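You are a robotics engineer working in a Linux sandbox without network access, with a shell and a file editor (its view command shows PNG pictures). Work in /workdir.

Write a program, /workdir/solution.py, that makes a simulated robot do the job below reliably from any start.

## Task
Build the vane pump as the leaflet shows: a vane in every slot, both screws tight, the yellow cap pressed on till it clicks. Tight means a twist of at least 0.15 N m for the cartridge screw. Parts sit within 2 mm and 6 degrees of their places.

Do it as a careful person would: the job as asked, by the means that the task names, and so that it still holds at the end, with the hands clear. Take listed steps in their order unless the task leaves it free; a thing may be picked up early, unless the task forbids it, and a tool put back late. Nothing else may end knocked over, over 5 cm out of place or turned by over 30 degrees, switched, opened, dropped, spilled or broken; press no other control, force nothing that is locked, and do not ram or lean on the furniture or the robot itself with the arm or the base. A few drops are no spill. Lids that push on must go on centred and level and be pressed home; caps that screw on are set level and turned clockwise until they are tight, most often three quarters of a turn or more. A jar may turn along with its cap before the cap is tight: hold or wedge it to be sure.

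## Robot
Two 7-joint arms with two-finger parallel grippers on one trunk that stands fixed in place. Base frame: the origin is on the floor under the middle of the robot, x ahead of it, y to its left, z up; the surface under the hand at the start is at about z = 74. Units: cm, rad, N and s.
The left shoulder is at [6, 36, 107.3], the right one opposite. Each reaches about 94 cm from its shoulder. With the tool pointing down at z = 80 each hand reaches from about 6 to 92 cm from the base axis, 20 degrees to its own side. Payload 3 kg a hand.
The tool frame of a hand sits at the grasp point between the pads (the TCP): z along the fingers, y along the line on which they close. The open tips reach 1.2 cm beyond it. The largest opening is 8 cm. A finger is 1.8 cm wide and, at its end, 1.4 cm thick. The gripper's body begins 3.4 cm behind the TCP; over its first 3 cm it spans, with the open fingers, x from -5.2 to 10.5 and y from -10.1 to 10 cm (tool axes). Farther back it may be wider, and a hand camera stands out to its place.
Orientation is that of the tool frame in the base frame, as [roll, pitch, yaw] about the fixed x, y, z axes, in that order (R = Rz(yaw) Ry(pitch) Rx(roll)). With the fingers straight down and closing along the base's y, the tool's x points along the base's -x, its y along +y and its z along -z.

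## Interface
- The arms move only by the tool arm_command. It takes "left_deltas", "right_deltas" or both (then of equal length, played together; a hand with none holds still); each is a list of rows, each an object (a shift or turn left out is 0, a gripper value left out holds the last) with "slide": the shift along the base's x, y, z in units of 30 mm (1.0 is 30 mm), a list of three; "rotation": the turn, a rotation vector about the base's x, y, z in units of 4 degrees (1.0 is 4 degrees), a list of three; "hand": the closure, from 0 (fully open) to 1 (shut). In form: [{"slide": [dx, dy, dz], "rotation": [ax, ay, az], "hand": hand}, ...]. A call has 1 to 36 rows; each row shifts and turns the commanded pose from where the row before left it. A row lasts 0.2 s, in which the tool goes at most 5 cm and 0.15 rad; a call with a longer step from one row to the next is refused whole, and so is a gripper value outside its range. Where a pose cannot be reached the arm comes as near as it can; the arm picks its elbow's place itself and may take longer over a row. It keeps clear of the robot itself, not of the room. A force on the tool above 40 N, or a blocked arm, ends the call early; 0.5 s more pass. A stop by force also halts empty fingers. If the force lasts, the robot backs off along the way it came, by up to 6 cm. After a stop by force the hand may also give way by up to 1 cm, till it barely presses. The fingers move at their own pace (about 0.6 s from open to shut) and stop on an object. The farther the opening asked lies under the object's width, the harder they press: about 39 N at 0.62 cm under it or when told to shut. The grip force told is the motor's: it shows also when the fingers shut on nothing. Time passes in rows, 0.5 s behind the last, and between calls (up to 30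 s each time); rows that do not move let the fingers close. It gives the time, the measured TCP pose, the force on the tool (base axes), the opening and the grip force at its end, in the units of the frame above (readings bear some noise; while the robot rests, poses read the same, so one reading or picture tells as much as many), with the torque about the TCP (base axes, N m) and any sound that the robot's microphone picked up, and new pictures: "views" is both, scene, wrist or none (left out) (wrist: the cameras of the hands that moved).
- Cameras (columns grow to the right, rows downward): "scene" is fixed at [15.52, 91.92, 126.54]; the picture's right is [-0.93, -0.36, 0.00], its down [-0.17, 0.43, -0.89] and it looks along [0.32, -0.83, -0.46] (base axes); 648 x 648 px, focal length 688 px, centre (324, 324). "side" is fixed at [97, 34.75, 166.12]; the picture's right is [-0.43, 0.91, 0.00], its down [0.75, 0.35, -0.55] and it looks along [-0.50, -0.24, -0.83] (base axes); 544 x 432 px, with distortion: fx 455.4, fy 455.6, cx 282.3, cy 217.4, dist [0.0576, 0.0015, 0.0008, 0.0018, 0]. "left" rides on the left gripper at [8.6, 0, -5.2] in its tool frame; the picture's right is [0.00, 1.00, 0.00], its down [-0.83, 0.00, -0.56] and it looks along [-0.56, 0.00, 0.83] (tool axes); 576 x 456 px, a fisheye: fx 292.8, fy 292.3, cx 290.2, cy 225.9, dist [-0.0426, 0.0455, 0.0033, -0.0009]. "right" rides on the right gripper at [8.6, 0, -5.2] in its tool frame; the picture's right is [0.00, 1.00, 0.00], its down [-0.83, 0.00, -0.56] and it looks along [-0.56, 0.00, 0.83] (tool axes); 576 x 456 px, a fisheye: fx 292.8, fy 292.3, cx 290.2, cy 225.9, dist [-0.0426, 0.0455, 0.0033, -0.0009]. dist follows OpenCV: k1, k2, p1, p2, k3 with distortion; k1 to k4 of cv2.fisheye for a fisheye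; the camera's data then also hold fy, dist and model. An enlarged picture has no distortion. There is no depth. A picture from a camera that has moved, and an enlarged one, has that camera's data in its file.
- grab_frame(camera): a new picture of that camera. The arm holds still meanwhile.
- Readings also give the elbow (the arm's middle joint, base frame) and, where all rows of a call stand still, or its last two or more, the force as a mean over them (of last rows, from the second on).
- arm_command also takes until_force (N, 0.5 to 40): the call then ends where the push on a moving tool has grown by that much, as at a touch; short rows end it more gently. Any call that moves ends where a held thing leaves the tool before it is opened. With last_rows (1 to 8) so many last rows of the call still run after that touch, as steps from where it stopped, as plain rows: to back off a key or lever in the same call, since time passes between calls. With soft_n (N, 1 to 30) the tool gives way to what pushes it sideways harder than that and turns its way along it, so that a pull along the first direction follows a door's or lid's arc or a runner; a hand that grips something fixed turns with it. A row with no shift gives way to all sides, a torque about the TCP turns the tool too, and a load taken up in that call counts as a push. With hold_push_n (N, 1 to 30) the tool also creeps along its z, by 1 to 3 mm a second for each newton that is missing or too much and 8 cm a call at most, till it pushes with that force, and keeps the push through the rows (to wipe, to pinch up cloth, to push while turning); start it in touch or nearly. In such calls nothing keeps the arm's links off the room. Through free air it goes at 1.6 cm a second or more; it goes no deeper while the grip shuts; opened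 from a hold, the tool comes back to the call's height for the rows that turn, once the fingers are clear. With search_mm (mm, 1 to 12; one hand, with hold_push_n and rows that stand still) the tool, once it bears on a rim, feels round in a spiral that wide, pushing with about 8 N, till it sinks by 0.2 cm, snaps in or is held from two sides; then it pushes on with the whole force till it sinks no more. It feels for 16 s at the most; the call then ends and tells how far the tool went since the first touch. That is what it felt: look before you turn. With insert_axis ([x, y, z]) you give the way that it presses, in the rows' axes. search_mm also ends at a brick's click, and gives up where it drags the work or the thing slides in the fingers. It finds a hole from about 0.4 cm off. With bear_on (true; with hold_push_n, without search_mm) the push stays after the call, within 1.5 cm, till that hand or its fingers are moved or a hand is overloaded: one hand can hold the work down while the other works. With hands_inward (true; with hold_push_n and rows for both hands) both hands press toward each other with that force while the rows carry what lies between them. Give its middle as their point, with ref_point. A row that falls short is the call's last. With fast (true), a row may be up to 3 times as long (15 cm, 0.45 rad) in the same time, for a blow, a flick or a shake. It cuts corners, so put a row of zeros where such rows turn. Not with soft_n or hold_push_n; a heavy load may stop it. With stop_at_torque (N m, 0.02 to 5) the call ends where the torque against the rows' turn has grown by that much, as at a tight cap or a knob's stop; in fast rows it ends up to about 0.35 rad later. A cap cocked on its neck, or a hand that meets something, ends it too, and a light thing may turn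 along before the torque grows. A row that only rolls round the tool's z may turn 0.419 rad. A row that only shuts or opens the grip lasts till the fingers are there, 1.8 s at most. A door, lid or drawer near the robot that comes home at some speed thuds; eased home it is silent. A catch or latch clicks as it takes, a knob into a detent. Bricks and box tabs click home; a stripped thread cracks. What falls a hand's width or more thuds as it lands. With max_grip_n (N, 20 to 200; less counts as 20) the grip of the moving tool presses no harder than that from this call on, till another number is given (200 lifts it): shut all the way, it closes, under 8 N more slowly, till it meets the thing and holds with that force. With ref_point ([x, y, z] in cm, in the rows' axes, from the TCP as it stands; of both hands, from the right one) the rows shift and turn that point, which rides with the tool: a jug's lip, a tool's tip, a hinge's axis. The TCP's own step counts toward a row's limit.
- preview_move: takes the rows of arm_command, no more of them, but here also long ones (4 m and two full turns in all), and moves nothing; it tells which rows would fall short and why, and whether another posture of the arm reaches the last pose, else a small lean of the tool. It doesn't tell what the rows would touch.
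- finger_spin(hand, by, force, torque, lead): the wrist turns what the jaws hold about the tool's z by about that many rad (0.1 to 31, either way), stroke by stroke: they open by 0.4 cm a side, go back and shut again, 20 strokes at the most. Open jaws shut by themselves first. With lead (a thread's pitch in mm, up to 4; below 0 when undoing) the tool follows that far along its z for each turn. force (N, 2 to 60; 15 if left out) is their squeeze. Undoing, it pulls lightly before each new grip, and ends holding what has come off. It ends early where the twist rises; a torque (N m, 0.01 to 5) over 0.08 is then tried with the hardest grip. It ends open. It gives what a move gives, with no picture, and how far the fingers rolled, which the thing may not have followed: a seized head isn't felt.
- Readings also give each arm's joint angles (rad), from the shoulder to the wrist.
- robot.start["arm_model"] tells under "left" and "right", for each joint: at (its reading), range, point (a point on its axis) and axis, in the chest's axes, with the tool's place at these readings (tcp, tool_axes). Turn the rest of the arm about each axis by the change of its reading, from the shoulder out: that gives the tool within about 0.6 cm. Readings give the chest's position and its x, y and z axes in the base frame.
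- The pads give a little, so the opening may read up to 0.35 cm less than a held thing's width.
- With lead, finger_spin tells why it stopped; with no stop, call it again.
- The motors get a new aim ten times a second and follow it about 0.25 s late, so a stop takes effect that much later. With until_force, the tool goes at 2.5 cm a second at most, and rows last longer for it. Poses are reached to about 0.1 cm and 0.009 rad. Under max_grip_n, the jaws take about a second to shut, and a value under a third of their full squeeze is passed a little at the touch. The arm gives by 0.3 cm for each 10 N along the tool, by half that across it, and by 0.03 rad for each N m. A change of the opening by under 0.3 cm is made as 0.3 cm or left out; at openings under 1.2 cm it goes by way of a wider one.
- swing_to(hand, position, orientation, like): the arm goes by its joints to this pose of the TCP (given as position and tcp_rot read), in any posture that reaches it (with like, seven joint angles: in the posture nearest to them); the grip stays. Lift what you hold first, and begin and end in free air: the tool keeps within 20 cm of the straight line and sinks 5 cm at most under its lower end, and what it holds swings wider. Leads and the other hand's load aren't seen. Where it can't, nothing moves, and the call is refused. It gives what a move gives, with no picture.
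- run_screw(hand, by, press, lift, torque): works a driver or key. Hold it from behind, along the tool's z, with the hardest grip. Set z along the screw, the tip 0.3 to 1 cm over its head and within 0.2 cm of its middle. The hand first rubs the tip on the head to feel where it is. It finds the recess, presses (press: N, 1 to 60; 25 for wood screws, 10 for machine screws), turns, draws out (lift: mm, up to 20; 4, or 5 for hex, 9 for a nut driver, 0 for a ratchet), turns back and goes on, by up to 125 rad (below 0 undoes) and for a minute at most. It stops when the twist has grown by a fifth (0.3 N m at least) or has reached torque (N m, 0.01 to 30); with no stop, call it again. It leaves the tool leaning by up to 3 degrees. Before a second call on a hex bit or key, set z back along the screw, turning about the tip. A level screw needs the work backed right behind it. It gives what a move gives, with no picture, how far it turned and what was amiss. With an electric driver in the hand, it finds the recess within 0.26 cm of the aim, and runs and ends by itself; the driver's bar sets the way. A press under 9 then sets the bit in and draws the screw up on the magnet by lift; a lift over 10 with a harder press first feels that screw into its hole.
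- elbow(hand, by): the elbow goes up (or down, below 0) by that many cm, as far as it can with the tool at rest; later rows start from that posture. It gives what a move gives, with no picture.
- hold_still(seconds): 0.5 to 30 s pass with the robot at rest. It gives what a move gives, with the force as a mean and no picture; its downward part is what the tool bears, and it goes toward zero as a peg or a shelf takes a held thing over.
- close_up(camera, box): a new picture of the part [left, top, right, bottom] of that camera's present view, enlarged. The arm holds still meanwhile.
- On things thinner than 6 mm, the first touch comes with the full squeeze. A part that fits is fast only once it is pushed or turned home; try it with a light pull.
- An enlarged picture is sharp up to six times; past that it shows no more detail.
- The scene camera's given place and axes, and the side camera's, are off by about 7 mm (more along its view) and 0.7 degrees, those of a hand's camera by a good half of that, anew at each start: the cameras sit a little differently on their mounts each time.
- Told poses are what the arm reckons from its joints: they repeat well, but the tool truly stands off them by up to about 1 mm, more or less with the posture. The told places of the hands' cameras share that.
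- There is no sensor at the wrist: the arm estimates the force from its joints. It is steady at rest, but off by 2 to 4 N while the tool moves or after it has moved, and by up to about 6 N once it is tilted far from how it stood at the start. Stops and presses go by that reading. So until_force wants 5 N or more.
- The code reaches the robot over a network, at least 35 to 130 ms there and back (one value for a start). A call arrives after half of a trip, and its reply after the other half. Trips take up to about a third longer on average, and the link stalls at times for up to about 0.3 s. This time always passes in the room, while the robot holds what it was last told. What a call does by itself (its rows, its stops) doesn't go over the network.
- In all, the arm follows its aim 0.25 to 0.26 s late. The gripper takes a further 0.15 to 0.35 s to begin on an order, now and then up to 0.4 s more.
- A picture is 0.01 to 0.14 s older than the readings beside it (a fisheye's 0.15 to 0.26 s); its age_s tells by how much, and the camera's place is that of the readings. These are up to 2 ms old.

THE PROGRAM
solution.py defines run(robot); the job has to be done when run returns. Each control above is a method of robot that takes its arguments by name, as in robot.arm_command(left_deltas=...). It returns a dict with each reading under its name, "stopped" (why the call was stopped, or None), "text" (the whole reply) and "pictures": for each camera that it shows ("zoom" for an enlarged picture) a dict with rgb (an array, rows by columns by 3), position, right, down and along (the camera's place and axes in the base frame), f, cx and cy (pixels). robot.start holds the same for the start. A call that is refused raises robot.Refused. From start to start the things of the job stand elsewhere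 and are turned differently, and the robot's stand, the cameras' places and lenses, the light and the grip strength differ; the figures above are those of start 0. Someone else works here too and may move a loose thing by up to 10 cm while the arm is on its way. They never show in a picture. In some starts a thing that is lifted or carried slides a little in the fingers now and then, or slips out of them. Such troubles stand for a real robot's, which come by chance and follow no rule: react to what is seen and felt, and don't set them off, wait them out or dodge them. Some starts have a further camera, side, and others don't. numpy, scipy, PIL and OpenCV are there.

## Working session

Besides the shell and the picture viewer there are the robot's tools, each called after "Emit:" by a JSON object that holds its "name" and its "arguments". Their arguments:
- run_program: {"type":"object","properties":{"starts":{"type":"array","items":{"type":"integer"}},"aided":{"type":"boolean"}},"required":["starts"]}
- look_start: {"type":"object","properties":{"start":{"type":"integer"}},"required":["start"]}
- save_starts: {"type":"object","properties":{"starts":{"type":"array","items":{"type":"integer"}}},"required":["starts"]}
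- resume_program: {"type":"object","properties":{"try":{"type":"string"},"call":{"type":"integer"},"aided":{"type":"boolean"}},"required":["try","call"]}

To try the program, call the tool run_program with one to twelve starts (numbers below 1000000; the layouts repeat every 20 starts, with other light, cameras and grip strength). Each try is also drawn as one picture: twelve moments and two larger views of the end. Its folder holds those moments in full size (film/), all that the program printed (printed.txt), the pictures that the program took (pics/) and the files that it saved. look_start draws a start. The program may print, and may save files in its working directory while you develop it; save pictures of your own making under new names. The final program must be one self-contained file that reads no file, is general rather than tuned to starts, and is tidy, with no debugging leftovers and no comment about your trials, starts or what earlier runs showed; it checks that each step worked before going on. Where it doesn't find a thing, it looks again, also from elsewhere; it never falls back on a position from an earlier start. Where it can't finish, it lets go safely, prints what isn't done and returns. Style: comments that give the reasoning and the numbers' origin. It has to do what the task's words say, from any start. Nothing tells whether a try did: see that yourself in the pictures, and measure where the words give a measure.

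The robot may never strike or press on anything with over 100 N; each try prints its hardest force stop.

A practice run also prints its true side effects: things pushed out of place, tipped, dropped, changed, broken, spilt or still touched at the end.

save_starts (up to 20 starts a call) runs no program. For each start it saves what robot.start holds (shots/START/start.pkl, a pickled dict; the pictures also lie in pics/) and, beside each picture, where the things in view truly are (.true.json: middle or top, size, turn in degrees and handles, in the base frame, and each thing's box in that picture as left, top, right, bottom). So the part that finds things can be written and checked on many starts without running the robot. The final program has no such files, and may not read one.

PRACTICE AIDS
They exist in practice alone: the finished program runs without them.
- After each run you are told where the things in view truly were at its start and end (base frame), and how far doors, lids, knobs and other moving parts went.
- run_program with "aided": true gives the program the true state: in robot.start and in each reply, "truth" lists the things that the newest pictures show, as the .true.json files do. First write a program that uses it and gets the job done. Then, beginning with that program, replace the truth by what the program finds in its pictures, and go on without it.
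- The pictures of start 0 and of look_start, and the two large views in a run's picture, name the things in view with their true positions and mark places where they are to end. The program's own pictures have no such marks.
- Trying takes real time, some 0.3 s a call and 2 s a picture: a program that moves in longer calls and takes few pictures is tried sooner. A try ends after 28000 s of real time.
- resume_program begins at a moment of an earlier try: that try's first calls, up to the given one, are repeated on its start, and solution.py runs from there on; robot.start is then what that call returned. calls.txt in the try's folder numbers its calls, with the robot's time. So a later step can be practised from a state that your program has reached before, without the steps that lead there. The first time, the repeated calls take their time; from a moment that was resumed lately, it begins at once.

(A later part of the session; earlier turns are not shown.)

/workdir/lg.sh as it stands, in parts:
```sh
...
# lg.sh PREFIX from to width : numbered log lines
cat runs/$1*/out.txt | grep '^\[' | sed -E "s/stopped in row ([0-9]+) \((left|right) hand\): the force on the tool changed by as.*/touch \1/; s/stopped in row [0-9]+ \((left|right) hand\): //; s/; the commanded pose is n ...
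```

View /workdir/m1.png

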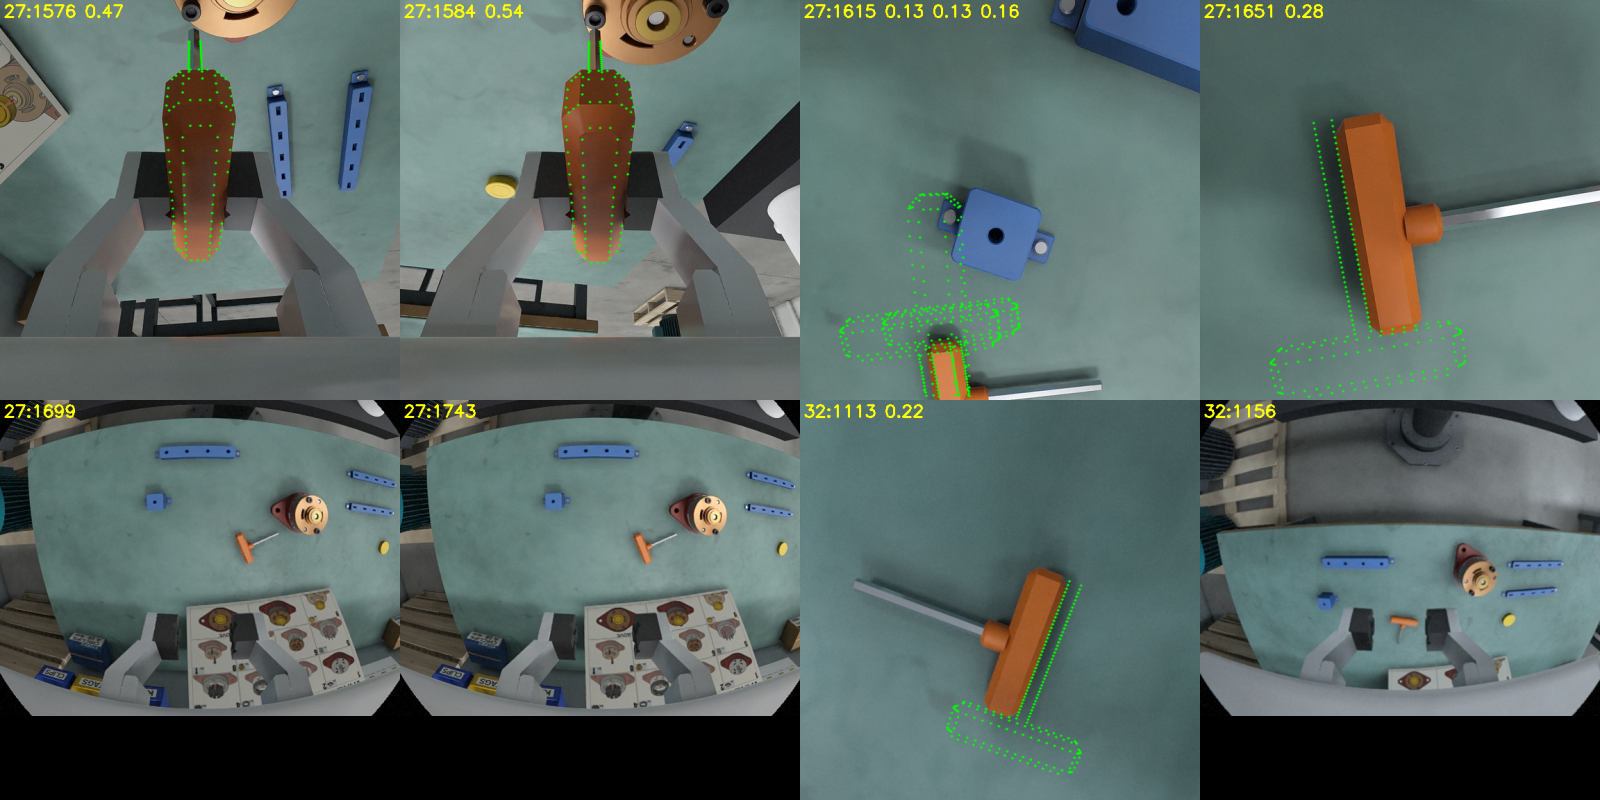

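```bash
cd /workdir && for r in 27 33; do grep -E "run_|height#.*KEY|=== step 19" runs/030_start$r/out.txt | sed -E "s/\{'hand.*0.4\}//; s/ +/ /g; s/Tz=[-0-9.]*//; s/ g=[0-9.]*//" | cut -c1-330 | tail -42; echo; done
```

```text
[1378] r run_ n0 t=2197.0 p=[41.63 8.54 91.21] e=[ 0.02 -0.11 -0.9 ] r=[ -2 -22 -2560] F=[0.2, -0.7, -1.1]  o=1.57 STOP the bit has found no recess >>['turned: 7.226']
[1383] height#1383 KEY rise=0.05 q=0.71
[1390] r run_ n0 t=2257.7 p=[41.56 8.48 91.28] e=[-0.09 -0.19 -0.51] r=[ 8 -29 -2000] F=[0.4, -0.7, -0.7]  o=1.57 >>['turned: 8.447']
[1395] height#1395 KEY rise=0.05 q=0.65
[1400] r run_ n0 t=2331.9 p=[41.46 8.66 90.82] e=[-0.19 -0.03 -0.73] r=[ 11 31 2661] F=[-0.3, -1.2, 1.3]  o=1.57 STOP the bit has found no recess >>['turned: 0.0']
[1405] height#1405 KEY rise=0.05 q=0.72
[1409] r run_ n0 t=2364.4 p=[41.61 8.71 90.29] e=[-0.05 0.04 -1.37] r=[ 12 -6 340] F=[-1.1, 0.0, 0.0]  o=1.57 STOP the twist has grown >>['turned: 2.269']
[1414] height#1414 KEY rise=0.05 q=0.69
[1418] r run_ n0 t=2425.7 p=[48. 11.44 91.81] e=[-0.2 -0.17 -0.06] r=[ 8 -42 -2511] F=[0.8, 0.0, -1.1]  o=1.57 >>['turned: 5.445']
[1423] height#1423 KEY rise=0.05 q=0.58
[1428] r run_ n0 t=2475.4 p=[48.12 11.44 91.14] e=[-0.04 -0.13 -1.06] r=[ 11 -34 -1965] F=[1.1, 1.4, -1.8]  o=1.57 STOP the bit has found no recess >>['turned: 6.877']
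[1433] height#1433 KEY rise=0.05 q=0.59
[1439] r run_ n0 t=2540.0 p=[48.04 11.27 91.19] e=[-0.16 -0.33 -0.77] r=[ 6 -43 -2327] F=[-0.6, -0.7, -1.3]  o=1.57 >>['turned: 16.197']
[1444] height#1444 KEY rise=0.05 q=0.56
[1448] r run_ n0 t=2613.3 p=[48.12 11.5 90.68] e=[-0.07 -0.07 -0.95] r=[ 13 36 2655] F=[0.3, -0.8, -0.5]  o=1.57 STOP the bit has found no recess >>['turned: 0.0']
[1453] height#1453 KEY rise=0.05 q=0.68
[1460] r run_ n0 t=2643.9 p=[48.15 11.51 90.27] e=[-0.01 -0.11 -1.36] r=[ 43 -9 604] F=[0.1, 1.3, 1.4]  o=1.57 STOP the twist has grown >>['turned: 0.628']
[1465] height#1465 KEY rise=0.05 q=0.60
[1472] r run_ n0 t=2717.0 p=[41.32 8.55 90.82] e=[-0.31 -0.15 -0.79] r=[ 45 67 2517] F=[-1.1, 0.2, 0.6]  o=1.57 STOP the bit has found no recess >>['turned: 0.0']
[1477] height#1477 KEY rise=0.05 q=0.65
[1482] r run_ n0 t=2791.6 p=[41.63 8.25 90.8 ] e=[ 0. -0.44 -0.83] r=[ 48 62 2523] F=[-0.3, 0.0, 1.5]  o=1.57 STOP the bit has found no recess >>['turned: 0.0']
[1487] height#1487 KEY rise=0.05 q=0.66
[1492] r run_ n0 t=2866.4 p=[41.16 8.24 90.78] e=[-0.5 -0.45 -0.83] r=[ 51 36 1772] F=[0.7, 0.3, 0.3]  o=1.57 STOP the bit has found no recess >>['turned: 0.0']
[1497] height#1497 KEY rise=0.05 q=0.58
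[1501] r run_ n0 t=2939.0 p=[41.42 8.47 90.78] e=[-0.24 -0.22 -0.84] r=[ 55 50 1948] F=[0.0, 0.4, -0.5]  o=1.57 STOP the bit has found no recess >>['turned: 0.0']
[1506] height#1506 KEY rise=0.10 q=0.65
[1510] r run_ n0 t=3012.0 p=[41.77 8.3 90.81] e=[ 0.1 -0.41 -0.82] r=[ 54 48 2151] F=[0.4, 0.5, -1.1]  o=1.57 STOP the bit has found no recess >>['turned: 0.0']
[1515] height#1515 KEY rise=0.00 q=0.56
[1522] r run_ n0 t=3087.3 p=[41.6 8.35 90.81] e=[-0.06 -0.31 -0.8 ] r=[ 44 49 2147] F=[0.6, 1.2, -0.6]  o=1.57 STOP the bit has found no recess >>['turned: 0.0']
[1527] height#1527 KEY rise=0.05 q=0.68
[1532] r run_ n0 t=3161.2 p=[41.23 8.27 90.82] e=[-0.43 -0.38 -0.81] r=[ 47 40 1967] F=[0.8, -1.2, 0.3]  o=1.57 STOP the bit has found no recess >>['turned: 0.0']
[1537] height#1537 KEY rise=0.05 q=0.61
[1542] r run_ n0 t=3234.8 p=[41.18 8.32 90.8 ] e=[-0.46 -0.37 -0.83] r=[ 56 49 1962] F=[1.6, -0.8, 0.1]  o=1.57 STOP the bit has found no recess >>['turned: 0.0']
[1547] height#1547 KEY rise=-0.35 q=0.52
[1552] r run_ n0 t=3308.9 p=[41.21 8.38 90.8 ] e=[-0.4 -0.27 -0.83] r=[ 51 44 2008] F=[-0.1, 0.7, -0.3]  o=1.57 STOP the bit has found no recess >>['turned: 0.0']
[1557] height#1557 KEY rise=-0.05 q=0.53
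[1561] r run_ n0 t=3388.8 p=[41.6 8.55 90.31] e=[-0.05 -0.14 -1.32] r=[ 55 15 1203] F=[-1.9, -0.8, 1.6]  o=1.57 STOP the twist has grown >>['turned: 0.0']
[1566] height#1566 KEY rise=0.10 q=0.52
[1571] r run_ n0 t=3461.7 p=[48.13 11.6 90.34] e=[-0.05 0.02 -1.28] r=[ 43 -5 560] F=[1.2, -0.3, -0.5]  o=1.57 STOP the bit has found no recess >>['turned: 0.0']
[1576] height#1576 KEY rise=0.10 q=0.47
[1581] r run_ n0 t=3488.1 p=[48.12 11.33 90.3 ] e=[-0.14 0.07 -1.32] r=[ 53 -13 492] F=[1.6, 0.2, -1.6]  o=1.57 STOP the twist has grown >>['turned: 0.873']
[1584] height#1584 KEY rise=0.20 q=0.54

[1035] height#1035 KEY rise=0.00 q=0.69
[1040] r run_ n0 t=1550.8 p=[45.92 3.91 91.5 ] e=[-0.4 -0.31 -0.78] r=[ 37 34 2520] F=[1.1, -1.0, -0.5]  o=1.56 STOP the bit has found no recess >>['turned: 0.0']
[1045] height#1045 KEY rise=-0.05 q=0.63
[1052] r run_ n0 t=1626.6 p=[46.34 3.81 91.44] e=[ 0.05 -0.38 -0.77] r=[ 35 39 2531] F=[2.1, 0.6, -0.2]  o=1.56 STOP the bit has found no recess >>['turned: 0.0']
[1057] height#1057 KEY rise=-0.05 q=0.59
[1061] r run_ n0 t=1695.7 p=[46.38 4.19 91.32] e=[ 0.08 -0.02 -0.97] r=[ -3 -15 -1895] F=[2.0, 0.0, -1.0]  o=1.56 >>['turned: 9.844']
[1066] height#1066 KEY rise=-0.05 q=0.70
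[1071] r run_ n0 t=1767.9 p=[46.39 4.2 91.06] e=[ 0.09 0. -0.97] r=[ -3 -18 -2087] F=[0.8, -1.2, -2.3]  o=1.56 >>['turned: 8.221']
[1076] height#1076 KEY rise=-0.05 q=0.66
[1081] r run_ n0 t=1821.2 p=[46.34 4.25 90.31] e=[ 0.04 0.05 -1.47] r=[ 10 -15 -793] F=[4.0, -0.2, 1.5]  o=1.56 STOP the twist has grown >>['turned: 6.144']
[1086] height#1086 KEY rise=-0.05 q=0.80
[1090] r run_ n0 t=1892.2 p=[53.1 5.81 91.49] e=[-0.07 -0.35 -0.89] r=[ 32 -22 198] F=[2.8, -0.5, -0.3]  o=1.56 STOP the bit has found no recess >>['turned: 0.0']
[1095] height#1095 KEY rise=-0.10 q=0.66
[1099] r run_ n0 t=1962.2 p=[52.77 6.1 91.48] e=[-0.42 -0.04 -0.87] r=[ 32 -15 438] F=[0.6, 0.1, -0.5]  o=1.56 STOP the bit has found no recess >>['turned: 0.0']
[1104] height#1104 KEY rise=-0.10 q=0.64
[1110] r run_ n0 t=2034.2 p=[52.6 5.79 91.43] e=[-0.57 -0.35 -0.86] r=[ 36 -12 435] F=[0.8, 1.1, 0.7]  o=1.56 STOP the bit has found no recess >>['turned: 0.0']
[1115] height#1115 KEY rise=-0.10 q=0.64
[1119] r run_ n0 t=2107.8 p=[53.05 6.04 92.01] e=[-0.15 -0.09 -0.24] r=[ -12 -46 -2509] F=[0.4, 1.4, -1.5]  o=1.56 >>['turned: 1.222']
[1124] height#1124 KEY rise=-0.05 q=0.62
[1128] r run_ n0 t=2171.2 p=[53.13 6.07 91.53] e=[-0.07 -0.04 -0.65] r=[ 0 -42 -2022] F=[1.9, 0.9, -1.9]  o=1.56 >>['turned: 10.734']
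[1133] height#1133 KEY rise=-0.05 q=0.64
[1138] r run_ n0 t=2256.4 p=[53.23 6.05 91.03] e=[ 0.05 -0.02 -0.92] r=[ 6 -38 -2171] F=[1.5, -0.8, -1.2]  o=1.56 >>['turned: 4.381']
[1143] height#1143 KEY rise=-0.05 q=0.64
[1147] r run_ n0 t=2329.8 p=[53.37 5.9 90.97] e=[ 0.2 -0.25 -0.87] r=[ 36 44 2612] F=[3.3, -0.2, -1.2]  o=1.56 STOP the bit has found no recess >>['turned: 0.0']
[1152] height#1152 KEY rise=-0.05 q=0.58
[1157] r run_ n0 t=2406.4 p=[53.33 6.07 90.98] e=[ 0.14 -0.08 -0.84] r=[ -5 -42 -2093] F=[0.9, 0.7, -1.2]  o=1.56 >>['turned: 2.81']
[1162] height#1162 KEY rise=-0.05 q=0.65
[1167] r run_ n0 t=2480.0 p=[52.98 5.48 90.81] e=[-0.21 -0.66 -0.88] r=[ 45 -13 239] F=[1.1, 0.6, 0.5]  o=1.56 STOP the bit has found no recess >>['turned: 0.0']
[1172] height#1172 KEY rise=-0.05 q=0.68
[1177] r run_ n0 t=2551.7 p=[53.21 5.82 90.8 ] e=[ 0.01 -0.26 -0.87] r=[ 36 -4 551] F=[2.1, 0.6, 0.2]  o=1.56 STOP the bit has found no recess >>['turned: 0.0']
[1201] height#1201 KEY_IN_HOLE rise=0.10 q=0.73
[1206] height#1206 KEY rise=0.05 q=0.47
[1210] r run_ n0 t=2666.8 p=[53.45 5.48 90.73] e=[ 0.11 -0.61 -0.84] r=[ 34 1 246] F=[1.2, -1.7, -0.2]  o=1.56 STOP the bit has found no recess >>['turned: 0.0']
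[1215] height#1215 KEY rise=0.10 q=0.42
[1238] height#1238 KEY_IN_HOLE rise=0.00 q=0.85
[1243] height#1243 KEY rise=0.05 q=0.65
[1248] r run_ n0 t=2738.9 p=[53.25 6.17 90.22] e=[ 0.03 0. -1.22] r=[ 0 -1 1147] F=[2.2, -0.2, 1.2]  o=1.56 STOP the twist has grown >>['turned: 0.332']
[1253] height#1253 KEY rise=0.00 q=0.76
[1257] r run_ n0 t=2777.4 p=[46.28 4.26 90.22] e=[-0.05 0.02 -1.23] r=[ -9 -12 2156] F=[1.0, -1.8, 1.0]  o=1.56 STOP the twist has grown >>['turned: 0.087']
[1262] height#1262 KEY rise=0.00 q=0.79
[1266] r run_ n0 t=2849.7 p=[53.22 6.17 90.19] e=[ 0.01 -0.03 -1.22] r=[ -6 -2 -33] F=[1.1, -0.7, 0.8]  o=1.56 STOP the twist has grown >>['turned: 0.07']
[1269] height#1269 KEY rise=0.05 q=0.82
```

```bash
cd /workdir && cat src/30_view.py
```

```text
# ---------------------------------------------------------------- seeing

# Where a hand's camera nominally sits, in tool axes (from the task). Its true mount is off by a
# few mm and is measured at each start: six numbers, a shift and a turn.
CAMERA = Pose([8.6, 0, -5.2], turn([0, -np.arcsin(0.5624), 0]) @ about_z(PI / 2))
TIP = 1.2                         # the fingers reach this far beyond the TCP


def pixels(lens, rays):
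    """Where rays (camera axes) fall in a picture, be it a fisheye's or an enlarged one."""
    if lens.get("model") == "fisheye":
        r = np.hypot(rays[..., 0], rays[..., 1]) + 1e-9
        t = np.minimum(np.arctan2(r, rays[..., 2]), 1.3)
        scale = t * np.polyval([*lens["dist"][::-1], 1], t * t) / r
    else:
        scale = 1 / np.maximum(rays[..., 2], 1e-3)
    focal = [lens["f"], lens.get("fy", lens["f"])]
    return rays[..., :2] * scale[..., None] * focal + [lens["cx"] - 0.5, lens["cy"] - 0.5]


def ramp(x, low, high):
    return np.clip((x - low) / (high - low), 0, 1)


def colours(rgb):
    """How far each pixel is of each colour, 0 to 1. Log ratios of the channels, less those of the
    green bench in the same picture, don't depend on the light, the shade or the camera's cast."""
    log = np.log(cv2.GaussianBlur(rgb.astype(np.float32), (0, 0), 0.8) + 8)
    green, blue = log[..., 1] - log[..., 0], log[..., 2] - log[..., 1]
    sample = (green > 0.14) & (blue < 0.15) & (rgb[..., 1] > 50)
    if sample.any():
        green, blue = green - np.median(green[sample]), blue - np.median(blue[sample])
    around = np.log(cv2.medianBlur(np.ascontiguousarray(rgb[..., 1]), 41) + 8.0, dtype=np.float32)
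    bluish, reddish = ramp(blue, 0.2, 0.35), ramp(-green, 0.45, 0.6)
    dark = ramp(around - log.max(axis=2), 0.45, 0.85) * (1 - bluish)
    yellowish, fiery = ramp(-blue, 0.1, 0.22), ramp(-green, 0.8, 0.9)
    pale = ramp(-green, 0.08, 0.15)
    return {"bench": (1 - pale) * (1 - yellowish) * (1 - ramp(blue, 0.08, 0.16)) * (1 - dark),
            "grey": np.maximum(pale * (1 - yellowish) * (1 - reddish) * (1 - bluish), dark),
            "warm": yellowish * (1 - fiery), "orange": yellowish * fiery,
            "red": reddish * (1 - yellowish), "blue": bluish, "dark": dark}


class View:
    """A picture of a hand's camera, with the tool's pose at that moment."""

    def __init__(self, picture, tool, mount, opening):
        self.lens, self.tool, self.mount, self.opening = picture, tool, mount, opening
        self.rgb = picture["rgb"]
        # The square root evens out the grain between dark and bright parts.
        self.tone = cv2.GaussianBlur(np.sqrt(self.rgb.astype(np.float32) + 4), (0, 0), 1.0)
        self.colours = colours(self.rgb)
        # What is neither bench, rack nor pump body. Bare steel mirrors their colours in places.
        self.stuff = 1 - self.colours["bench"] - self.colours["blue"] - self.colours["red"]

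    def camera(self):
        return self.tool * Pose(CAMERA.p + self.mount[:3], turn(self.mount[3:]) @ CAMERA.R)

    def project(self, points):
        return pixels(self.lens, self.camera().into(points))

    def shows(self, points):
        uv = self.project(points)
        return ((uv > 4) & (uv < np.array(self.rgb.shape[1::-1]) - 5)).all(axis=-1)

    def sample(self, image, points):
        uv = self.project(points).astype(np.float32)
        return cv2.remap(image, uv[..., 0], uv[..., 1], cv2.INTER_LINEAR, borderMode=cv2.BORDER_REPLICATE)

    def in_fingers(self, points):
        x, y, z = np.moveaxis(self.tool.into(points), -1, 0)
        out = abs(y) - self.opening / 2
        flare = np.maximum(-z - 0.5, 0)
        return (abs(x) < 1.05) & (z < TIP + 0.1) & (out > 0.02) & (out < 1.5 + flare)

    def pixels_per_cm(self, point):
        return self.lens["f"] / np.linalg.norm(point - self.camera().p)


def flat_grid(centre, half, step):
    """Points of a level square; the first index runs along x, the second along y."""
    a = np.arange(-round(half / step), round(half / step) + 1) * step
    x, y = np.meshgrid(a, a, indexing="ij")
    return np.asarray(centre) + np.stack([x, y, 0 * x], axis=-1)


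def edge_field(view, grid):
    """Edges on a level plane as (cos, sin) of their doubled direction: bright on dark counts as
    dark on bright, since the metal's shade changes with the view. Strong edges saturate at 1."""
    image = view.sample(view.tone, grid)
    gx, gy = cv2.Scharr(image, -1, 0, 1) / 32, cv2.Scharr(image, -1, 1, 0) / 32
    field = np.dstack([(gy * gy - gx * gx).sum(axis=2), (-2 * gx * gy).sum(axis=2)])
    field *= (view.shows(grid) / ((gx * gx + gy * gy).sum(axis=2) + 0.04))[..., None]
    return cv2.GaussianBlur(field.astype(np.float32), (0, 0), 1.0)


def search(view, shape, guess, span, turns=(0.0,), count=3):
    """The best few poses within `span` cm of the guess, over the given turns about the vertical.
    Edges alone would take a shadow and a highlight for a pin, so its colour counts as well."""
    eye = view.camera().p
    edges = shape.seen(view, guess)
    if len(edges) < 8:
        return []
    plane = np.median(guess.out(edges[:, :3])[:, 2])
    pivot = guess.out(np.mean([edge[:, 2].mean() for edge in shape.edges]) * UP)
    centre = eye + (pivot - eye) * (plane - eye[2]) / (pivot[2] - eye[2])

    def flatten(points):
        return (eye + (points - eye) * ((plane - eye[2]) / (points[:, 2:] - eye[2])) - centre)[:, :2]

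    reach = 1.15 * np.linalg.norm(flatten(guess.out(edges[:, :3])), axis=1).max() + 0.4
    step = np.clip(reach / 70, 0.035, 0.08)
    half = int(reach / step)
    grid = flat_grid(centre, (half + int(span / step)) * step, step)
    field, found = np.dstack([edge_field(view, grid), view.sample(view.stuff, grid)]), []
    for angle in turns:
        pose = Pose(pivot + about_z(angle) @ (guess.p - pivot), about_z(angle) @ guess.R)
        world = placed(shape.seen(view, pose) if angle else edges, pose)
        if len(world) < 8:
            continue
        at = flatten(world[:, :3])
        along = flatten(world[:, :3] + 0.01 * world[:, 3:]) - at
        doubled = 2 * np.arctan2(along[:, 1], along[:, 0])
        cell = np.clip(np.rint(at / step).astype(np.int32) + half, 0, 2 * half)
        lines, inside = np.zeros((2 * half + 1, 2 * half + 1, 2)), np.zeros((2 * half + 1, 2 * half + 1))
        np.add.at(lines, tuple(cell.T), np.stack([np.cos(doubled), np.sin(doubled)], axis=1))
        cv2.fillConvexPoly(inside, cv2.convexHull(cell[:, ::-1].copy()), 1)
        border = cv2.dilate(inside, np.ones((9, 9))) - inside
        template = np.dstack([lines / max(len(world), len(edges)), (inside / inside.sum() - border / border.sum()) / 2])
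        score = cv2.matchTemplate(field, template.astype(np.float32), cv2.TM_CCORR)
        best = np.unravel_index(score.argmax(), score.shape)
        shift = (np.array(best) - len(score) // 2) * step
        found.append((score.max(), angle, Pose(pose.p + [*shift, 0], pose.R)))
    kept = []
    for score, angle, pose in sorted(found, key=lambda item: -item[0]):
        if len(kept) < count and all(abs(angle - other) > 0.2 for other, _ in kept):
            kept.append((angle, pose))
    return [pose for _, pose in kept]


def nearest_edges(view, edges, window):
    """For each model point, the picture's edge across it within `window` pixels:
    its pixel, the direction across, and a weight that is 0 where there is none."""
    uv = view.project(edges[:, :3])
    along = view.project(edges[:, :3] + 0.01 * edges[:, 3:]) - uv
    along /= np.linalg.norm(along, axis=1, keepdims=True) + 1e-12
    across = along[:, ::-1] * [1, -1]
    steps = np.arange(-window - 1, window + 1.1, 0.5)
    profile = 0
    for aside in (-2, 0, 2):
        at = (uv[:, None] + steps[:, None] * across[:, None] + aside * along[:, None]).astype(np.float32)
        profile += cv2.remap(view.tone, at[..., 0], at[..., 1], cv2.INTER_LINEAR,
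                             borderMode=cv2.BORDER_REPLICATE) / 3
    slope, steps = np.linalg.norm(profile[:, 2:] - profile[:, :-2], axis=2), steps[1:-1]
    peak = (slope[:, 1:-1] >= slope[:, :-2]) & (slope[:, 1:-1] > slope[:, 2:])
    merit = peak * np.minimum(slope[:, 1:-1], 0.6) * np.exp(-0.5 * (steps[1:-1] / (0.6 * window)) ** 2)
    rows, best = np.arange(len(uv)), merit.argmax(axis=1) + 1
    before, top, after = (slope[rows, best + k] for k in (-1, 0, 1))
    offset = steps[best] + 0.25 * (before - after) / np.minimum(before - 2 * top + after, -1e-9)
    weight = (merit.max(axis=1) > 0) * (top > 0.15) * np.minimum(top / 0.6, 1)
    return uv + np.where(weight > 0, offset, 0)[:, None] * across, across, weight


def agreement(view, shape, pose):
    """The share of the shape's edges that the picture shows within 0.35 mm of their places."""
    edges = shape.seen(view, pose)
    if len(edges) < 8:
        return 0.0
    edges, scale = placed(edges, pose), view.pixels_per_cm(pose.p)
    at, across, weight = nearest_edges(view, edges, max(3, 0.1 * scale))
    miss = abs(((view.project(edges[:, :3]) - at) * across).sum(axis=1))
    return float(np.mean(np.minimum(2 * weight, 1) * (miss < max(1.0, 0.035 * scale))))


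def refine(view, shape, pose, spread, axes=np.eye(3), windows=(0.14, 0.08, 0.04)):
    """Pull the shape onto the picture's edges. `spread` is how far it may be off: three shifts
    and three turns along `axes`, 0 for what is known."""
    spread, scale = np.array(spread, float), view.pixels_per_cm(pose.p)
    free, x = spread > 0, np.zeros(np.count_nonzero(spread))

    def moved(x):
        change = np.zeros(6)
        change[free] = x * spread[free]
        return Pose(pose.p + axes @ change[:3], turn(axes @ change[3:]) @ pose.R)

    for window in windows:
        edges = shape.seen(view, moved(x))
        if len(edges) < 8:
            break
        window = max(2.0, window * scale)
        at, across, weight = nearest_edges(view, placed(edges, moved(x)), window)

        def misses(x):
            miss = ((view.project(moved(x).out(edges[:, :3])) - at) * across).sum(axis=1)
            return np.concatenate([miss * weight, x])

        x = least_squares(misses, x, loss="cauchy", f_scale=max(window / 4, 0.6), max_nfev=6).x
    return moved(x)


def locate(view, shape, guess, span, swing=None, rise=0.0):
    """The pose and agreement of a part within `span` of the guess, turned by up to `swing` from it
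    (any way if left out). It is at the guess's height, or with `rise` about that much off it."""
    period = shape.period if abs(guess.R[2, 2]) > 0.9 else 2 * PI
    swing = period / 2 if swing is None else swing
    turns = np.arange(-int(swing / 0.05), int(swing / 0.05) + 1) * 0.05
    spread = [0.5, 0.5, rise, rise / 30, rise / 30, 0.2 if period else 0]
    windows = (0.25, 0.2, 0.14, 0.08, 0.04) if rise else (0.14, 0.08, 0.04)
    poses = [refine(view, shape, pose, spread, windows=windows) for pose in search(view, shape, guess, span, turns)]
    return max([(pose, agreement(view, shape, pose)) for pose in poses] + [(guess, 0.0)], key=lambda item: item[1])


def height_of(view, shape, pose, heights):
    """Which of these heights over `pose` the part has, and its agreement there. Seen aslant, a
    small part that is higher looks like one that is nearer, so its place has to be known."""
    merits = [agreement(view, shape, refine(view, shape, pose.raised(height), [0.03, 0.03, 0, 0, 0, 0],
                                            windows=(0.06, 0.04))) for height in heights]
    smooth = np.convolve(np.pad(merits, 1, "edge"), [0.3, 0.4, 0.3], "valid")
    best = int(np.argmax(smooth - 0.1 * np.abs(heights)))
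    return float(heights[best]), merits[best]


def fit_mount(views, shape, poses):
    """The camera mount under which all views of one part on the bench agree on its pose.
    Sets the mount that the views share; returns the part's pose and the least agreement."""
    mount = views[0].mount
    middle = np.mean([pose.p for pose in poses], axis=0)
    x = np.concatenate([mount, middle[:2], [poses[0].yaw]])
    spread = np.array([0.4] * 3 + [0.008] * 3 + [9, 9, 9])         # the task's mounting errors
    for window in (3, 4, 3):
        seen = [shape.seen(view, pose) for view, pose in zip(views, poses)]
        found = [nearest_edges(view, placed(edges, pose), window)
                 for view, edges, pose in zip(views, seen, poses)]

        def misses(x):
            mount[:] = x[:6]
            pose = standing([x[6], x[7], TABLE], x[8])
            rows = [((view.project(pose.out(edges[:, :3])) - at) * across).sum(axis=1) * weight
                    for view, edges, (at, across, weight) in zip(views, seen, found)]
            return np.concatenate(rows + [x[:6] / spread[:6]])

        x = least_squares(misses, x, loss="soft_l1", x_scale=spread, max_nfev=20).x
        mount[:] = x[:6]
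        pose = standing([x[6], x[7], TABLE], x[8])
        poses = [refine(view, shape, pose, [0.5, 0.5, 0, 0, 0, 0.2]) for view in views]
    return pose, max(apart(pose.p, other.p) for other in poses)
```

```bash
cd /workdir && for r in runs/*; do n=$(grep -c "run_" $r/out.txt 2>/dev/null); if [ "${n:-0}" -gt 0 ]; then echo -n "$(basename $r) $(grep 'run_' $r/out.txt | head -1 | awk '{print $2}'): "; grep "run_" $r/out.txt | sed -E "s/.*o=[0-9.]+( g=[0-9.]+)?//" | sed -E "s/ *STOP the bit has found no recess.*turned: ([0-9.-]+).*/N\1/; s/ *STOP the twist has grown.*turned: ([0-9.-]+).*/T\1/; s/^ *>>.*turned: ([0-9.-]+).*/-\1/" | sed -E 's/(\.[0-9])[0-9]*/\1/' | cut -c1-40 | tr '\n' ' '; echo; fi; done; grep -n "def drive" -A42 src_v1/*.py | cut -d- -f3- | head -70
```

```text
012_start3 the: <run_path>.Trouble: the part to measure  
013_start3 the: <run_path>.Trouble: the pin doesn't go i 
014_start2 the: <run_path>.Trouble: the pump isn't where 
014_start3 the: <run_path>.Trouble: the jaws read 0.0 cm 
014_start7 the: <run_path>.Trouble: the pump isn't where 
014_start9 the: <run_path>.Trouble: the right arm didn't 
015_start2 the: <run_path>.Trouble: the pump isn't where 
015_start3 the: <run_path>.Trouble: the vane doesn't go  
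015_start7 the: <run_path>.Trouble: the pump isn't where 
015_start9 the: <run_path>.Trouble: the vane doesn't go  
016_start3 gave: <run_path>.Trouble: gave up 
022_start3 r: -9.6 -13.1 T12.0 
023_start10 gave: <run_path>.Trouble: gave up 
023_start13 gave: <run_path>.Trouble: gave up 
023_start14 gave: <run_path>.Trouble: gave up 
023_start15 r: -5.0 -4.9 -4.9 -5.0 T0.5 -5.9 -5.4 -4.7 T6.1 T0.0 T0.0 <run_path>.Trouble: gave up 
023_start16 the: <run_path>.Trouble: the pump isn't where 
023_start17 gave: <run_path>.Trouble: gave up 
023_start18 gave: <run_path>.Trouble: gave up 
023_start19 gave: <run_path>.Trouble: gave up 
023_start20 the: <run_path>.Trouble: the pump isn't where 
023_start21 gave: <run_path>.Trouble: gave up 
030_start27 r: -10.0 N7.2 -8.4 N0.0 T2.2 -5.4 N6.8 -16.1 N0.0 T0.6 N0.0 N0.0 N0.0 N0.0 N0.0 N0.0 N0.0 N0.0 N0.0 T0.0 N0.0 T0.8 
030_start33 r: N0.0 N0.0 -9.8 -8.2 T6.1 N0.0 N0.0 N0.0 -1.2 -10.7 -4.3 N0.0 -2.8 N0.0 N0.0 N0.0 T0.3 T0.0 T0.0 
```

```bash
cd /workdir && cat src/50_arm.py; sed -n 100,152p src/20_shapes.py
```

```text
# ---------------------------------------------------------------- an arm

class Trouble(Exception):
    """A step didn't go as it should; it can be tried again after a fresh look."""


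def hand_points(opening):
    """Points on the fingers and on the rest of the hand, in tool axes. The sizes are the task's,
    split up as a side view of the hand shows them."""
    profile = [(0, TIP), (0.7, TIP), (1.4, TIP), (1.4, 0.3), (1.35, -0.6), (1.8, -1.2), (2.2, -1.8), (2.5, -2.3)]
    fingers = [(x, side * (opening / 2 + out), z) for out, z in profile
               for x in (-0.9, -0.45, 0, 0.45, 0.9) for side in (-1, 1)]
    return np.array(fingers), HAND


HAND = np.vstack([block((-2.4, 2.4), (-10.2, 10.2), (-11, -3.4), (4, 15, 3)),        # palm
                  block((-5.2, -3), (-1.8, 1.8), (-8.5, -4.3), (2, 3, 3)),           # box on its back
                  block((7.4, 9.8), (-1.8, 1.8), (-5.1, -5.1), (2, 3, 1)),           # camera's face
                  block((8, 11.2), (-1.8, 1.8), (-9, -7.5), (3, 3, 2)),              # its back
                  block((3.5, 5.5), (-1, 1), (-7, -7), (2, 2, 1)),                   # its bracket
                  block((-4.5, 4.5), (-9.5, 9.5), (-16, -12), (3, 7, 2)),            # flange and buttons
                  block((-6, 6), (-6, 6), (-30, -18), (4, 4, 4))])                   # wrist


class Arm:
    def __init__(self, robot, readings, side):
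        self.robot, self.readings, self.side = robot, readings, side
        self.sign = 1 if side == "left" else -1
        self.shoulder = np.array([6, 36 * self.sign, 107.3])
        self.mount = np.zeros(6)
        self.lens, self.rested, self.heard = None, False, ""
        self.aim = self.pose()        # rows count from the pose last commanded, not from the one reached

    def read(self, name):
        return self.readings[f"{self.side}_{name}"]

    def pose(self):
        return Pose(self.read("position"), Rotation.from_euler("xyz", self.read("tcp_rot")).as_matrix())

    def azimuth(self, point):
        return float(np.arctan2(*(point - self.shoulder)[1::-1]))

    def yaw(self, pose):
        """The tool's yaw counted as the last joint must go: its 328 degrees lie 45 off centre."""
        middle = self.azimuth(pose.p - 20 * pose.R[:, 2]) - self.sign * PI / 4
        return middle + wrap(np.arctan2(-pose.R[0, 1], pose.R[1, 1]) - middle)

    def stretch(self, pose):
        """From the shoulder to the wrist, which lies 20.7 cm behind the TCP and 8.8 cm aside
        (from the arm's model). The arm is straight at 71.9 cm."""
        behind = pose.p - 20.7 * pose.R[:, 2] - self.shoulder
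        along = behind @ pose.R[:, 2]
        return float(np.hypot(along, np.sqrt(behind @ behind - along ** 2) - 8.8))

    def reaches(self, pose):
        off_centre = self.yaw(pose) - self.azimuth(pose.p - 20 * pose.R[:, 2]) + self.sign * PI / 4
        slant = PI - pose.lean
        return 18 < self.stretch(pose) < 70.3 and abs(off_centre) < 2.65 - 0.3 * slant

    def track(self, start, goal, step):
        """Poses from start to goal, at most `step` cm and 0.14 rad apart. The way curves round the
        shoulder: a straight one may pass so near to it that the elbow can't fold enough."""
        ends = np.array([(apart(pose.p, self.shoulder), self.azimuth(pose.p), pose.p[2]) for pose in (start, goal)])
        length = np.linalg.norm((ends[1] - ends[0]) * [1, ends[:, 0].max(), 1])
        yaws = self.yaw(start), self.yaw(goal)
        leans = [about_z(-yaw) @ pose.R for yaw, pose in zip(yaws, (start, goal))]
        tilting = turn_between(*leans)
        angle = np.hypot(yaws[1] - yaws[0], np.linalg.norm(tilting))
        count, poses = int(np.ceil(max(length / step, angle / 0.14, 1))), []
        for t in np.arange(1, count + 1) / count:
            radius, azimuth, z = ends[0] + t * (ends[1] - ends[0])
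            poses.append(Pose(at_height(self.shoulder + radius * heading(azimuth), z),
                              about_z(yaws[0] + t * (yaws[1] - yaws[0])) @ turn(t * tilting) @ leans[0]))
        return poses

    def call(self, control, **arguments):
        try:
            reply = getattr(self.robot, control)(**arguments)
        except self.robot.Refused as refusal:
            self.aim = self.pose()
            raise Trouble(f"{control} was refused: {refusal}")
        self.readings.update(reply)
        self.heard += str(reply.get("heard", ""))
        self.rested = control != "arm_command"
        return reply

    def play(self, rows, **options):
        for first in range(0, len(rows), 36):
            reply = self.call("arm_command", **{f"{self.side}_deltas": rows[first:first + 36]}, **options)
            if reply["stopped"]:
                break
        return reply

    def move(self, *goals, step=4.5, opening=None, **options):
        """Go through the goals. Returns whether the last was reached with no stop."""
        rows = []
        for goal in goals:
            for pose in self.track(self.aim, goal, step):
                rows.append({"slide": ((pose.p - self.aim.p) / 3).tolist(),
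                             "rotation": (np.degrees(turn_between(self.aim.R, pose.R)) / 4).tolist()})
                self.aim = pose
        if opening is not None:
            rows[0]["hand"] = 1 - opening / 8
        stopped = self.play(rows, **options)["stopped"]
        now = self.pose()
        miss, skew = np.linalg.norm(now.p - self.aim.p), np.linalg.norm(turn_between(now.R, self.aim.R))
        if stopped or miss > 0.25 or skew > 0.02:
            self.aim = now
        return not stopped and miss < 0.6 and skew < 0.05

    def settle(self, goal, within=0.035):
        """The joints stick by up to a millimetre at the tool; small extra steps take most of it out."""
        for _ in range(3):
            now = self.pose()
            miss, skew = goal.p - now.p, turn_between(now.R, goal.R)
            if np.hypot(*miss[:2]) < within and np.linalg.norm(skew) < 0.008:
                break
            self.aim = Pose(goal.p - 0.8 * miss, turn(-0.8 * skew) @ goal.R)
            self.move(goal)

    def set_jaws(self, opening):
        self.play([{"hand": 1 - opening / 8}])
        return self.read("opening")

    def rest(self):
        """A picture is up to 0.26 s old, so one taken right after a move shows the end of the move."""
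        if not self.rested:
            self.call("hold_still", seconds=0.5)

    def view(self, picture):
        return View(picture, self.pose(), self.mount, self.read("opening"))

    def look_round(self):
        self.rest()
        self.lens = self.call("grab_frame", camera=self.side)["pictures"][self.side]
        return self.view(self.lens)

    def look(self, point, radius):
        """An enlarged picture of what lies within `radius` of a point."""
        self.rest()
        ray = (self.pose() * Pose(CAMERA.p + self.mount[:3], CAMERA.R)).into(point)
        height, width = self.lens["rgb"].shape[:2]
        # Under a sixth of the picture's width, enlarging shows no more.
        half = int(np.clip(self.lens["f"] * np.arctan(radius / np.linalg.norm(ray)), width / 12, height / 2 - 1))
        u, v = np.clip(pixels(self.lens, ray), half, [width - half, height - half]).astype(int).tolist()
        reply = self.call("close_up", camera=self.side, box=[u - half, v - half, u + half, v + half])
        return self.view(reply["pictures"]["zoom"])


def rectangle(hx, hy, z, counts):
    return ([line((-hx, y, z), (hx, y, z), counts[0]) for y in (-hy, hy)]
            + [line((x, -hy, z), (x, hy, z), counts[1]) for x in (-hx, hx)])


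def handle():
    """The key's T-handle: a box of 7.6 x 1.6 x 2 cm with 4 mm chamfers, 8 cm over its tip."""
    edges = rectangle(3.4, 0.4, 10, (14, 3)) + rectangle(3.4, 0.4, 8, (14, 3))
    corners = [(3.4, 0.8), (3.8, 0.4), (3.8, -0.4), (3.4, -0.8)]
    corners += [(-x, -y) for x, y in corners]
    for a, b in zip(corners, corners[1:] + corners[:1]):
        edges += [line((*a, z), (*b, z), int(2 + 1.8 * apart(a, b))) for z in (8.4, 9.6)]
        edges.append(line((*a, 8.4), (*a, 9.6), 3))
    return edges


SHAFT = [(0.87, FACE, 5.7), (0.5, 5.7, 7.8)]          # with two flats up to 5.7, then round
SHAFT_TOP = arc(0.444, 7.8, 12)
BODY = Shape([arc(4.45, FACE, 48), SHAFT_TOP] + bolt_holes(FACE, 0.48, 0.42)
             + ports(FACE, 2.115, 2.6, 16.8, (45, 135, 225, 315)), SHAFT, period=PI)
RING = Shape(ring_top(THICK), period=PI)
ROTOR = Shape(rotor_slots(THICK) + rotor_bore(THICK), period=PI)
PLATE = Shape([arc(4.39, DISC, 48), arc(1.72, THICK, 24), arc(1.013, THICK, 20)]
              + bolt_holes(DISC, 0.479, 0.479), [(1.75, DISC, THICK)], period=PI)
BUSH_TOP = Shape([arc(1.27, BUSH_TALL, 32), arc(0.635, BUSH_TALL, 20)])
BUSH = Shape(BUSH_TOP.edges + [arc(1.3, BUSH_TALL - 0.25, 16), arc(0.87, 0, 24), arc(0.6, 0, 16)],
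             [(0.88, 0, BUSH_TALL - 0.25), (1.3, BUSH_TALL - 0.25, BUSH_TALL)], outlined=True)
CAP = Shape([arc(2.14, CAP_TALL - 0.08, 40), arc(2.14, 0, 40)], [(2.14, 0, CAP_TALL - 0.08)], outlined=True)
PIN = Shape([arc(0.28, PIN_LONG, 12), arc(0.4, PIN_LONG - 0.12, 12), arc(0.4, 0.12, 12), arc(0.28, 0, 12)],
            [(0.4, 0.12, PIN_LONG - 0.12)], outlined=True)
PIN_IN_HOLE = Shape([arc(0.28, PIN_LONG, 16), arc(0.4, PIN_LONG - 0.12, 16)],
                    [(0.4, 1.9, PIN_LONG - 0.12)], outlined=True)
VANE_TOP = rectangle(0.56, 0.15, THICK, (8, 6)) + rectangle(0.6, 0.2, THICK - 0.05, (8, 6))
VANE_IN_RACK = Shape(VANE_TOP, boxes=[(0.6, 0.2, 0, THICK - 0.05)], period=PI)
VANE = Shape(VANE_TOP + rectangle(0.6, 0.2, 0.05, (8, 8))
             + [line((x, y, 0), (x, y, THICK), 8) for x in (-0.57, 0.57) for y in (-0.2, 0.2)],
             boxes=[(0.56, 0.2, 0.05, THICK - 0.05)], period=PI)
SCREW = Shape([arc(0.62, SHANK + HEAD, 20), arc(0.65, SHANK, 20), arc(0.25, 0, 10)],
              [(0.38, 0.3, SHANK), (0.65, SHANK, SHANK + HEAD)], outlined=True)
SCREW_HEAD = Shape(SCREW.edges[:2], SCREW.rounds[1:], outlined=True)
HANDLE = [(3.4, 0.4, 8.02, 9.98), (3.4, 0.79, 8.4, 9.6), (3.6, 0.6, 8.3, 9.7), (3.79, 0.4, 8.4, 9.6)]
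KEY_IN_HOLE = Shape(handle(), boxes=HANDLE, period=PI)
KEY = Shape(handle(), [(0.32, 0, 8)], HANDLE, outlined=True, period=PI)

# The pump as it looks from above at its stages, in the body's frame.
PUMP_WITH_RING = Shape(ring_top(FACE + THICK) + [SHAFT_TOP], SHAFT, period=PI)
PUMP_WITH_ROTOR = Shape(rotor_slots(FACE + THICK) + [SHAFT_TOP], SHAFT, period=PI)
DECK = FACE + THICK + DISC                            # the plate's disc, on which the screws bear
PUMP_WITH_PLATE = Shape([arc(4.39, DECK, 48), arc(1.72, FACE + 2 * THICK, 24)] + bolt_holes(DECK, 0.479, 0.479),
                        [(1.75, DECK, FACE + 2 * THICK)], period=PI)
PUMP_CLOSED = Shape([arc(4.39, DECK, 48)] + bolt_holes(DECK, 0.479, 0.479)[:2], [(2.14, DECK, 8.7)], period=PI)
```

```bash
cd /workdir && grep -n "run_screw" -B34 -A18 src_v1/*.py | sed -E 's/^src_v1\/[0-9a-z_]+\.py[-:][0-9]+[-:]//' | head -100; grep -E "run_ " runs/022_start3/out.txt runs/023_start15/out.txt | sed -E "s/.*\] r run_ n0//; s/ +/ /g; s/Tz=[-0-9.]*//; s/ g=[0-9.]*//" | cut -c1-230
```

```text
            self.wanted[name] -= 1
        plan.arm.look(self.pump.out(6 * UP), 6)
        if name == "cap":
            self.press(plan.arm, self.pump.out(seat.out(CAP_TALL * UP)), 30)

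    def press(self, arm, point, force):
        tool = Pose(point + TIP * UP, tool_axes(arm.yaw(arm.aim)))
        arm.move(tool.raised(2.5), opening=0)
        arm.set_jaws(0)
        arm.move(tool.raised(-1.5), step=0.25, until_force=force)
        arm.move(tool.raised(6), step=1.5)
        arm.look(point, 5)

    def tighten(self):
        key = next(p for p in self.parts if p.name == "key")
        self.inspect(key)
        home = key.pose
        heads = [polar(BOLT_CIRCLE, a, FACE + SHANK + HEAD - 0.2) for a in SCREW_ANGLES]
        far = self.pump.out(heads[0] * [0, 0, 1])
        plan, held = self.fetch(key, [standing(far, self.arms[0].azimuth(far) + yaw) for yaw in ROUND_ABOUT])
        arm = plan.arm
        arm.move(arm.aim.raised(2), step=1.0)
        for last in (False, True):
            for head in heads:
                for call in range(6):
                    point = self.pump.out(head)
                    tip = standing(point, arm.azimuth(point) + 0.3 - np.arctan2(-held.R[1, 0], -held.R[0, 0]))
                    tool = Pose(point + held.p[2] * UP, tool_axes(arm.azimuth(point) + 0.5))
                    self.travel(arm, tool.raised(2.2), held.out(key.outline()))
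                    self.find_pump(arm, PUMP_WITH_PLATE)
                    self.check_hold(arm, key, held)
                    tool = Pose(self.pump.out(head) + 0.55 * UP - tool.R @ held.p, tool.R)
                    arm.move(tool, step=1.0)
                    arm.settle(tool, 0.06)
                    reply = arm.call("run_screw", hand=arm.side, by=60, press=10, lift=5, torque=0.4)
                    arm.aim = arm.pose()
                    head[2] = max(head[2] - 0.02 * reply["turned"], 7.4)
                    arm.move(arm.aim.raised(2), step=1.0)
                    if reply["stopped"]:
                        break
        tool = home * held.inverse()
        self.travel(arm, tool.raised(5), held.out(key.outline()))
        self.check_hold(arm, key, held)
        arm.move(tool.raised(3.5), step=1.0)
        arm.settle(tool.raised(3.5))
        arm.move(tool.raised(-0.1), step=0.3, until_force=TOUCH)
        if arm.pose().p[2] > tool.p[2] + 0.4:
            arm.play([{}] * 3, hold_push_n=10, search_mm=4, insert_axis=[0, 0, -1])
            arm.aim = arm.pose()
        arm.set_jaws(2.6)
        key.pose = home
        self.parts.append(key)
        arm.move(arm.aim.raised(6), step=1.5)
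runs/022_start3/out.txt:[495] r run_ n0 {'hand': 'right', 'by': 60, 'press': 10, 'lift': 5, 'torque': 0.4} t=770.7 p=[38.38 -2.12 91.56] e=[ 0.02 -0.21 -0.81] r=[ -2 12 -2267] F=[1.4, 0.5, -1.3]  o=1.54 >>['turned: 9.669']
runs/022_start3/out.txt:[501] r run_ n0 {'hand': 'right', 'by': 60, 'press': 10, 'lift': 5, 'torque': 0.4} t=829.4 p=[38.39 -2.08 91.31] e=[ 0.03 -0.17 -0.86] r=[ -3 5 -2233] F=[1.8, 0.0, -1.9]  o=1.54 >>['turned: 13.177']
runs/022_start3/out.txt:[507] r run_ n0 {'hand': 'right', 'by': 60, 'press': 10, 'lift': 5, 'torque': 0.4} t=888.0 p=[38.36 -2.04 90.38] e=[-0. -0.13 -1.79] r=[ 7 -4 -1497] F=[2.1, 0.9, -1.2]  o=1.57 STOP the twist has grown >>['t
runs/023_start15/out.txt:[559] r run_ n0 {'hand': 'right', 'by': 60, 'press': 10, 'lift': 5, 'torque': 0.4} t=813.9 p=[ 35.98 -15.4 91.51] e=[-0.03 -0.1 -0.51] r=[ -3 24 -2750] F=[-2.3, 0.0, -1.2]  o=1.56 >>['turned: 5.079']
runs/023_start15/out.txt:[569] r run_ n0 {'hand': 'right', 'by': 60, 'press': 10, 'lift': 5, 'torque': 0.4} t=875.3 p=[ 35.92 -15.43 91.16] e=[-0.05 -0.15 -0.76] r=[ -4 4 -2783] F=[-2.0, 0.0, -2.5]  o=1.56 >>['turned: 4.904']
runs/023_start15/out.txt:[577] r run_ n0 {'hand': 'right', 'by': 60, 'press': 10, 'lift': 5, 'torque': 0.4} t=935.4 p=[ 35.86 -15.5 91.06] e=[-0.11 -0.22 -0.76] r=[ 3 17 -2800] F=[0.4, 0.6, -2.2]  o=1.56 >>['turned: 4.922']
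runs/023_start15/out.txt:[587] r run_ n0 {'hand': 'right', 'by': 60, 'press': 10, 'lift': 5, 'torque': 0.4} t=997.1 p=[ 35.88 -15.41 90.8 ] e=[-0.09 -0.12 -0.92] r=[ -4 4 -2844] F=[-1.8, 0.7, -1.5]  o=1.56 >>['turned: 5.079']
runs/023_start15/out.txt:[595] r run_ n0 {'hand': 'right', 'by': 60, 'press': 10, 'lift': 5, 'torque': 0.4} t=1023.0 p=[ 35.93 -15.29 90.14] e=[-0.04 0.01 -1.48] r=[ -1 -4 -2493] F=[0.3, 0.7, -0.3]  o=1.56 STOP the twist has grown
runs/023_start15/out.txt:[604] r run_ n0 {'hand': 'right', 'by': 60, 'press': 10, 'lift': 5, 'torque': 0.4} t=1091.4 p=[ 29.73 -11.6 91.76] e=[-0.21 -0.08 -0.26] r=[ 5 2 -2748] F=[0.0, 0.5, -1.3]  o=1.56 >>['turned: 5.952']
runs/023_start15/out.txt:[612] r run_ n0 {'hand': 'right', 'by': 60, 'press': 10, 'lift': 5, 'torque': 0.4} t=1160.2 p=[ 29.8 -11.64 91.14] e=[-0.09 -0.1 -0.76] r=[ 11 4 -2834] F=[-1.3, -0.9, -0.8]  o=1.56 >>['turned: 5.445']
runs/023_start15/out.txt:[620] r run_ n0 {'hand': 'right', 'by': 60, 'press': 10, 'lift': 5, 'torque': 0.4} t=1220.8 p=[ 29.79 -11.73 90.99] e=[-0.14 -0.18 -0.8 ] r=[ 5 4 -2730] F=[-2.0, -0.9, 0.9]  o=1.56 >>['turned: 4.73']
runs/023_start15/out.txt:[628] r run_ n0 {'hand': 'right', 'by': 60, 'press': 10, 'lift': 5, 'torque': 0.4} t=1278.8 p=[ 29.85 -11.47 90.11] e=[-0.08 0.05 -1.59] r=[ -1 -9 -239] F=[-2.8, -0.6, 0.4]  o=1.56 STOP the twist has grown
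runs/023_start15/out.txt:[636] r run_ n0 {'hand': 'right', 'by': 60, 'press': 10, 'lift': 5, 'torque': 0.4} t=1303.2 p=[ 35.88 -15.38 90.1 ] e=[-0.09 0.01 -1.51] r=[ 9 -5 -485] F=[-1.1, -0.7, -0.5]  o=1.56 STOP the twist has grown
runs/023_start15/out.txt:[643] r run_ n0 {'hand': 'right', 'by': 60, 'press': 10, 'lift': 5, 'torque': 0.4} t=1327.4 p=[ 29.81 -11.53 90.1 ] e=[-0.12 -0.01 -1.48] r=[ 12 -12 -441] F=[-0.8, -0.4, 1.2]  o=1.58 STOP the twist has gro
```

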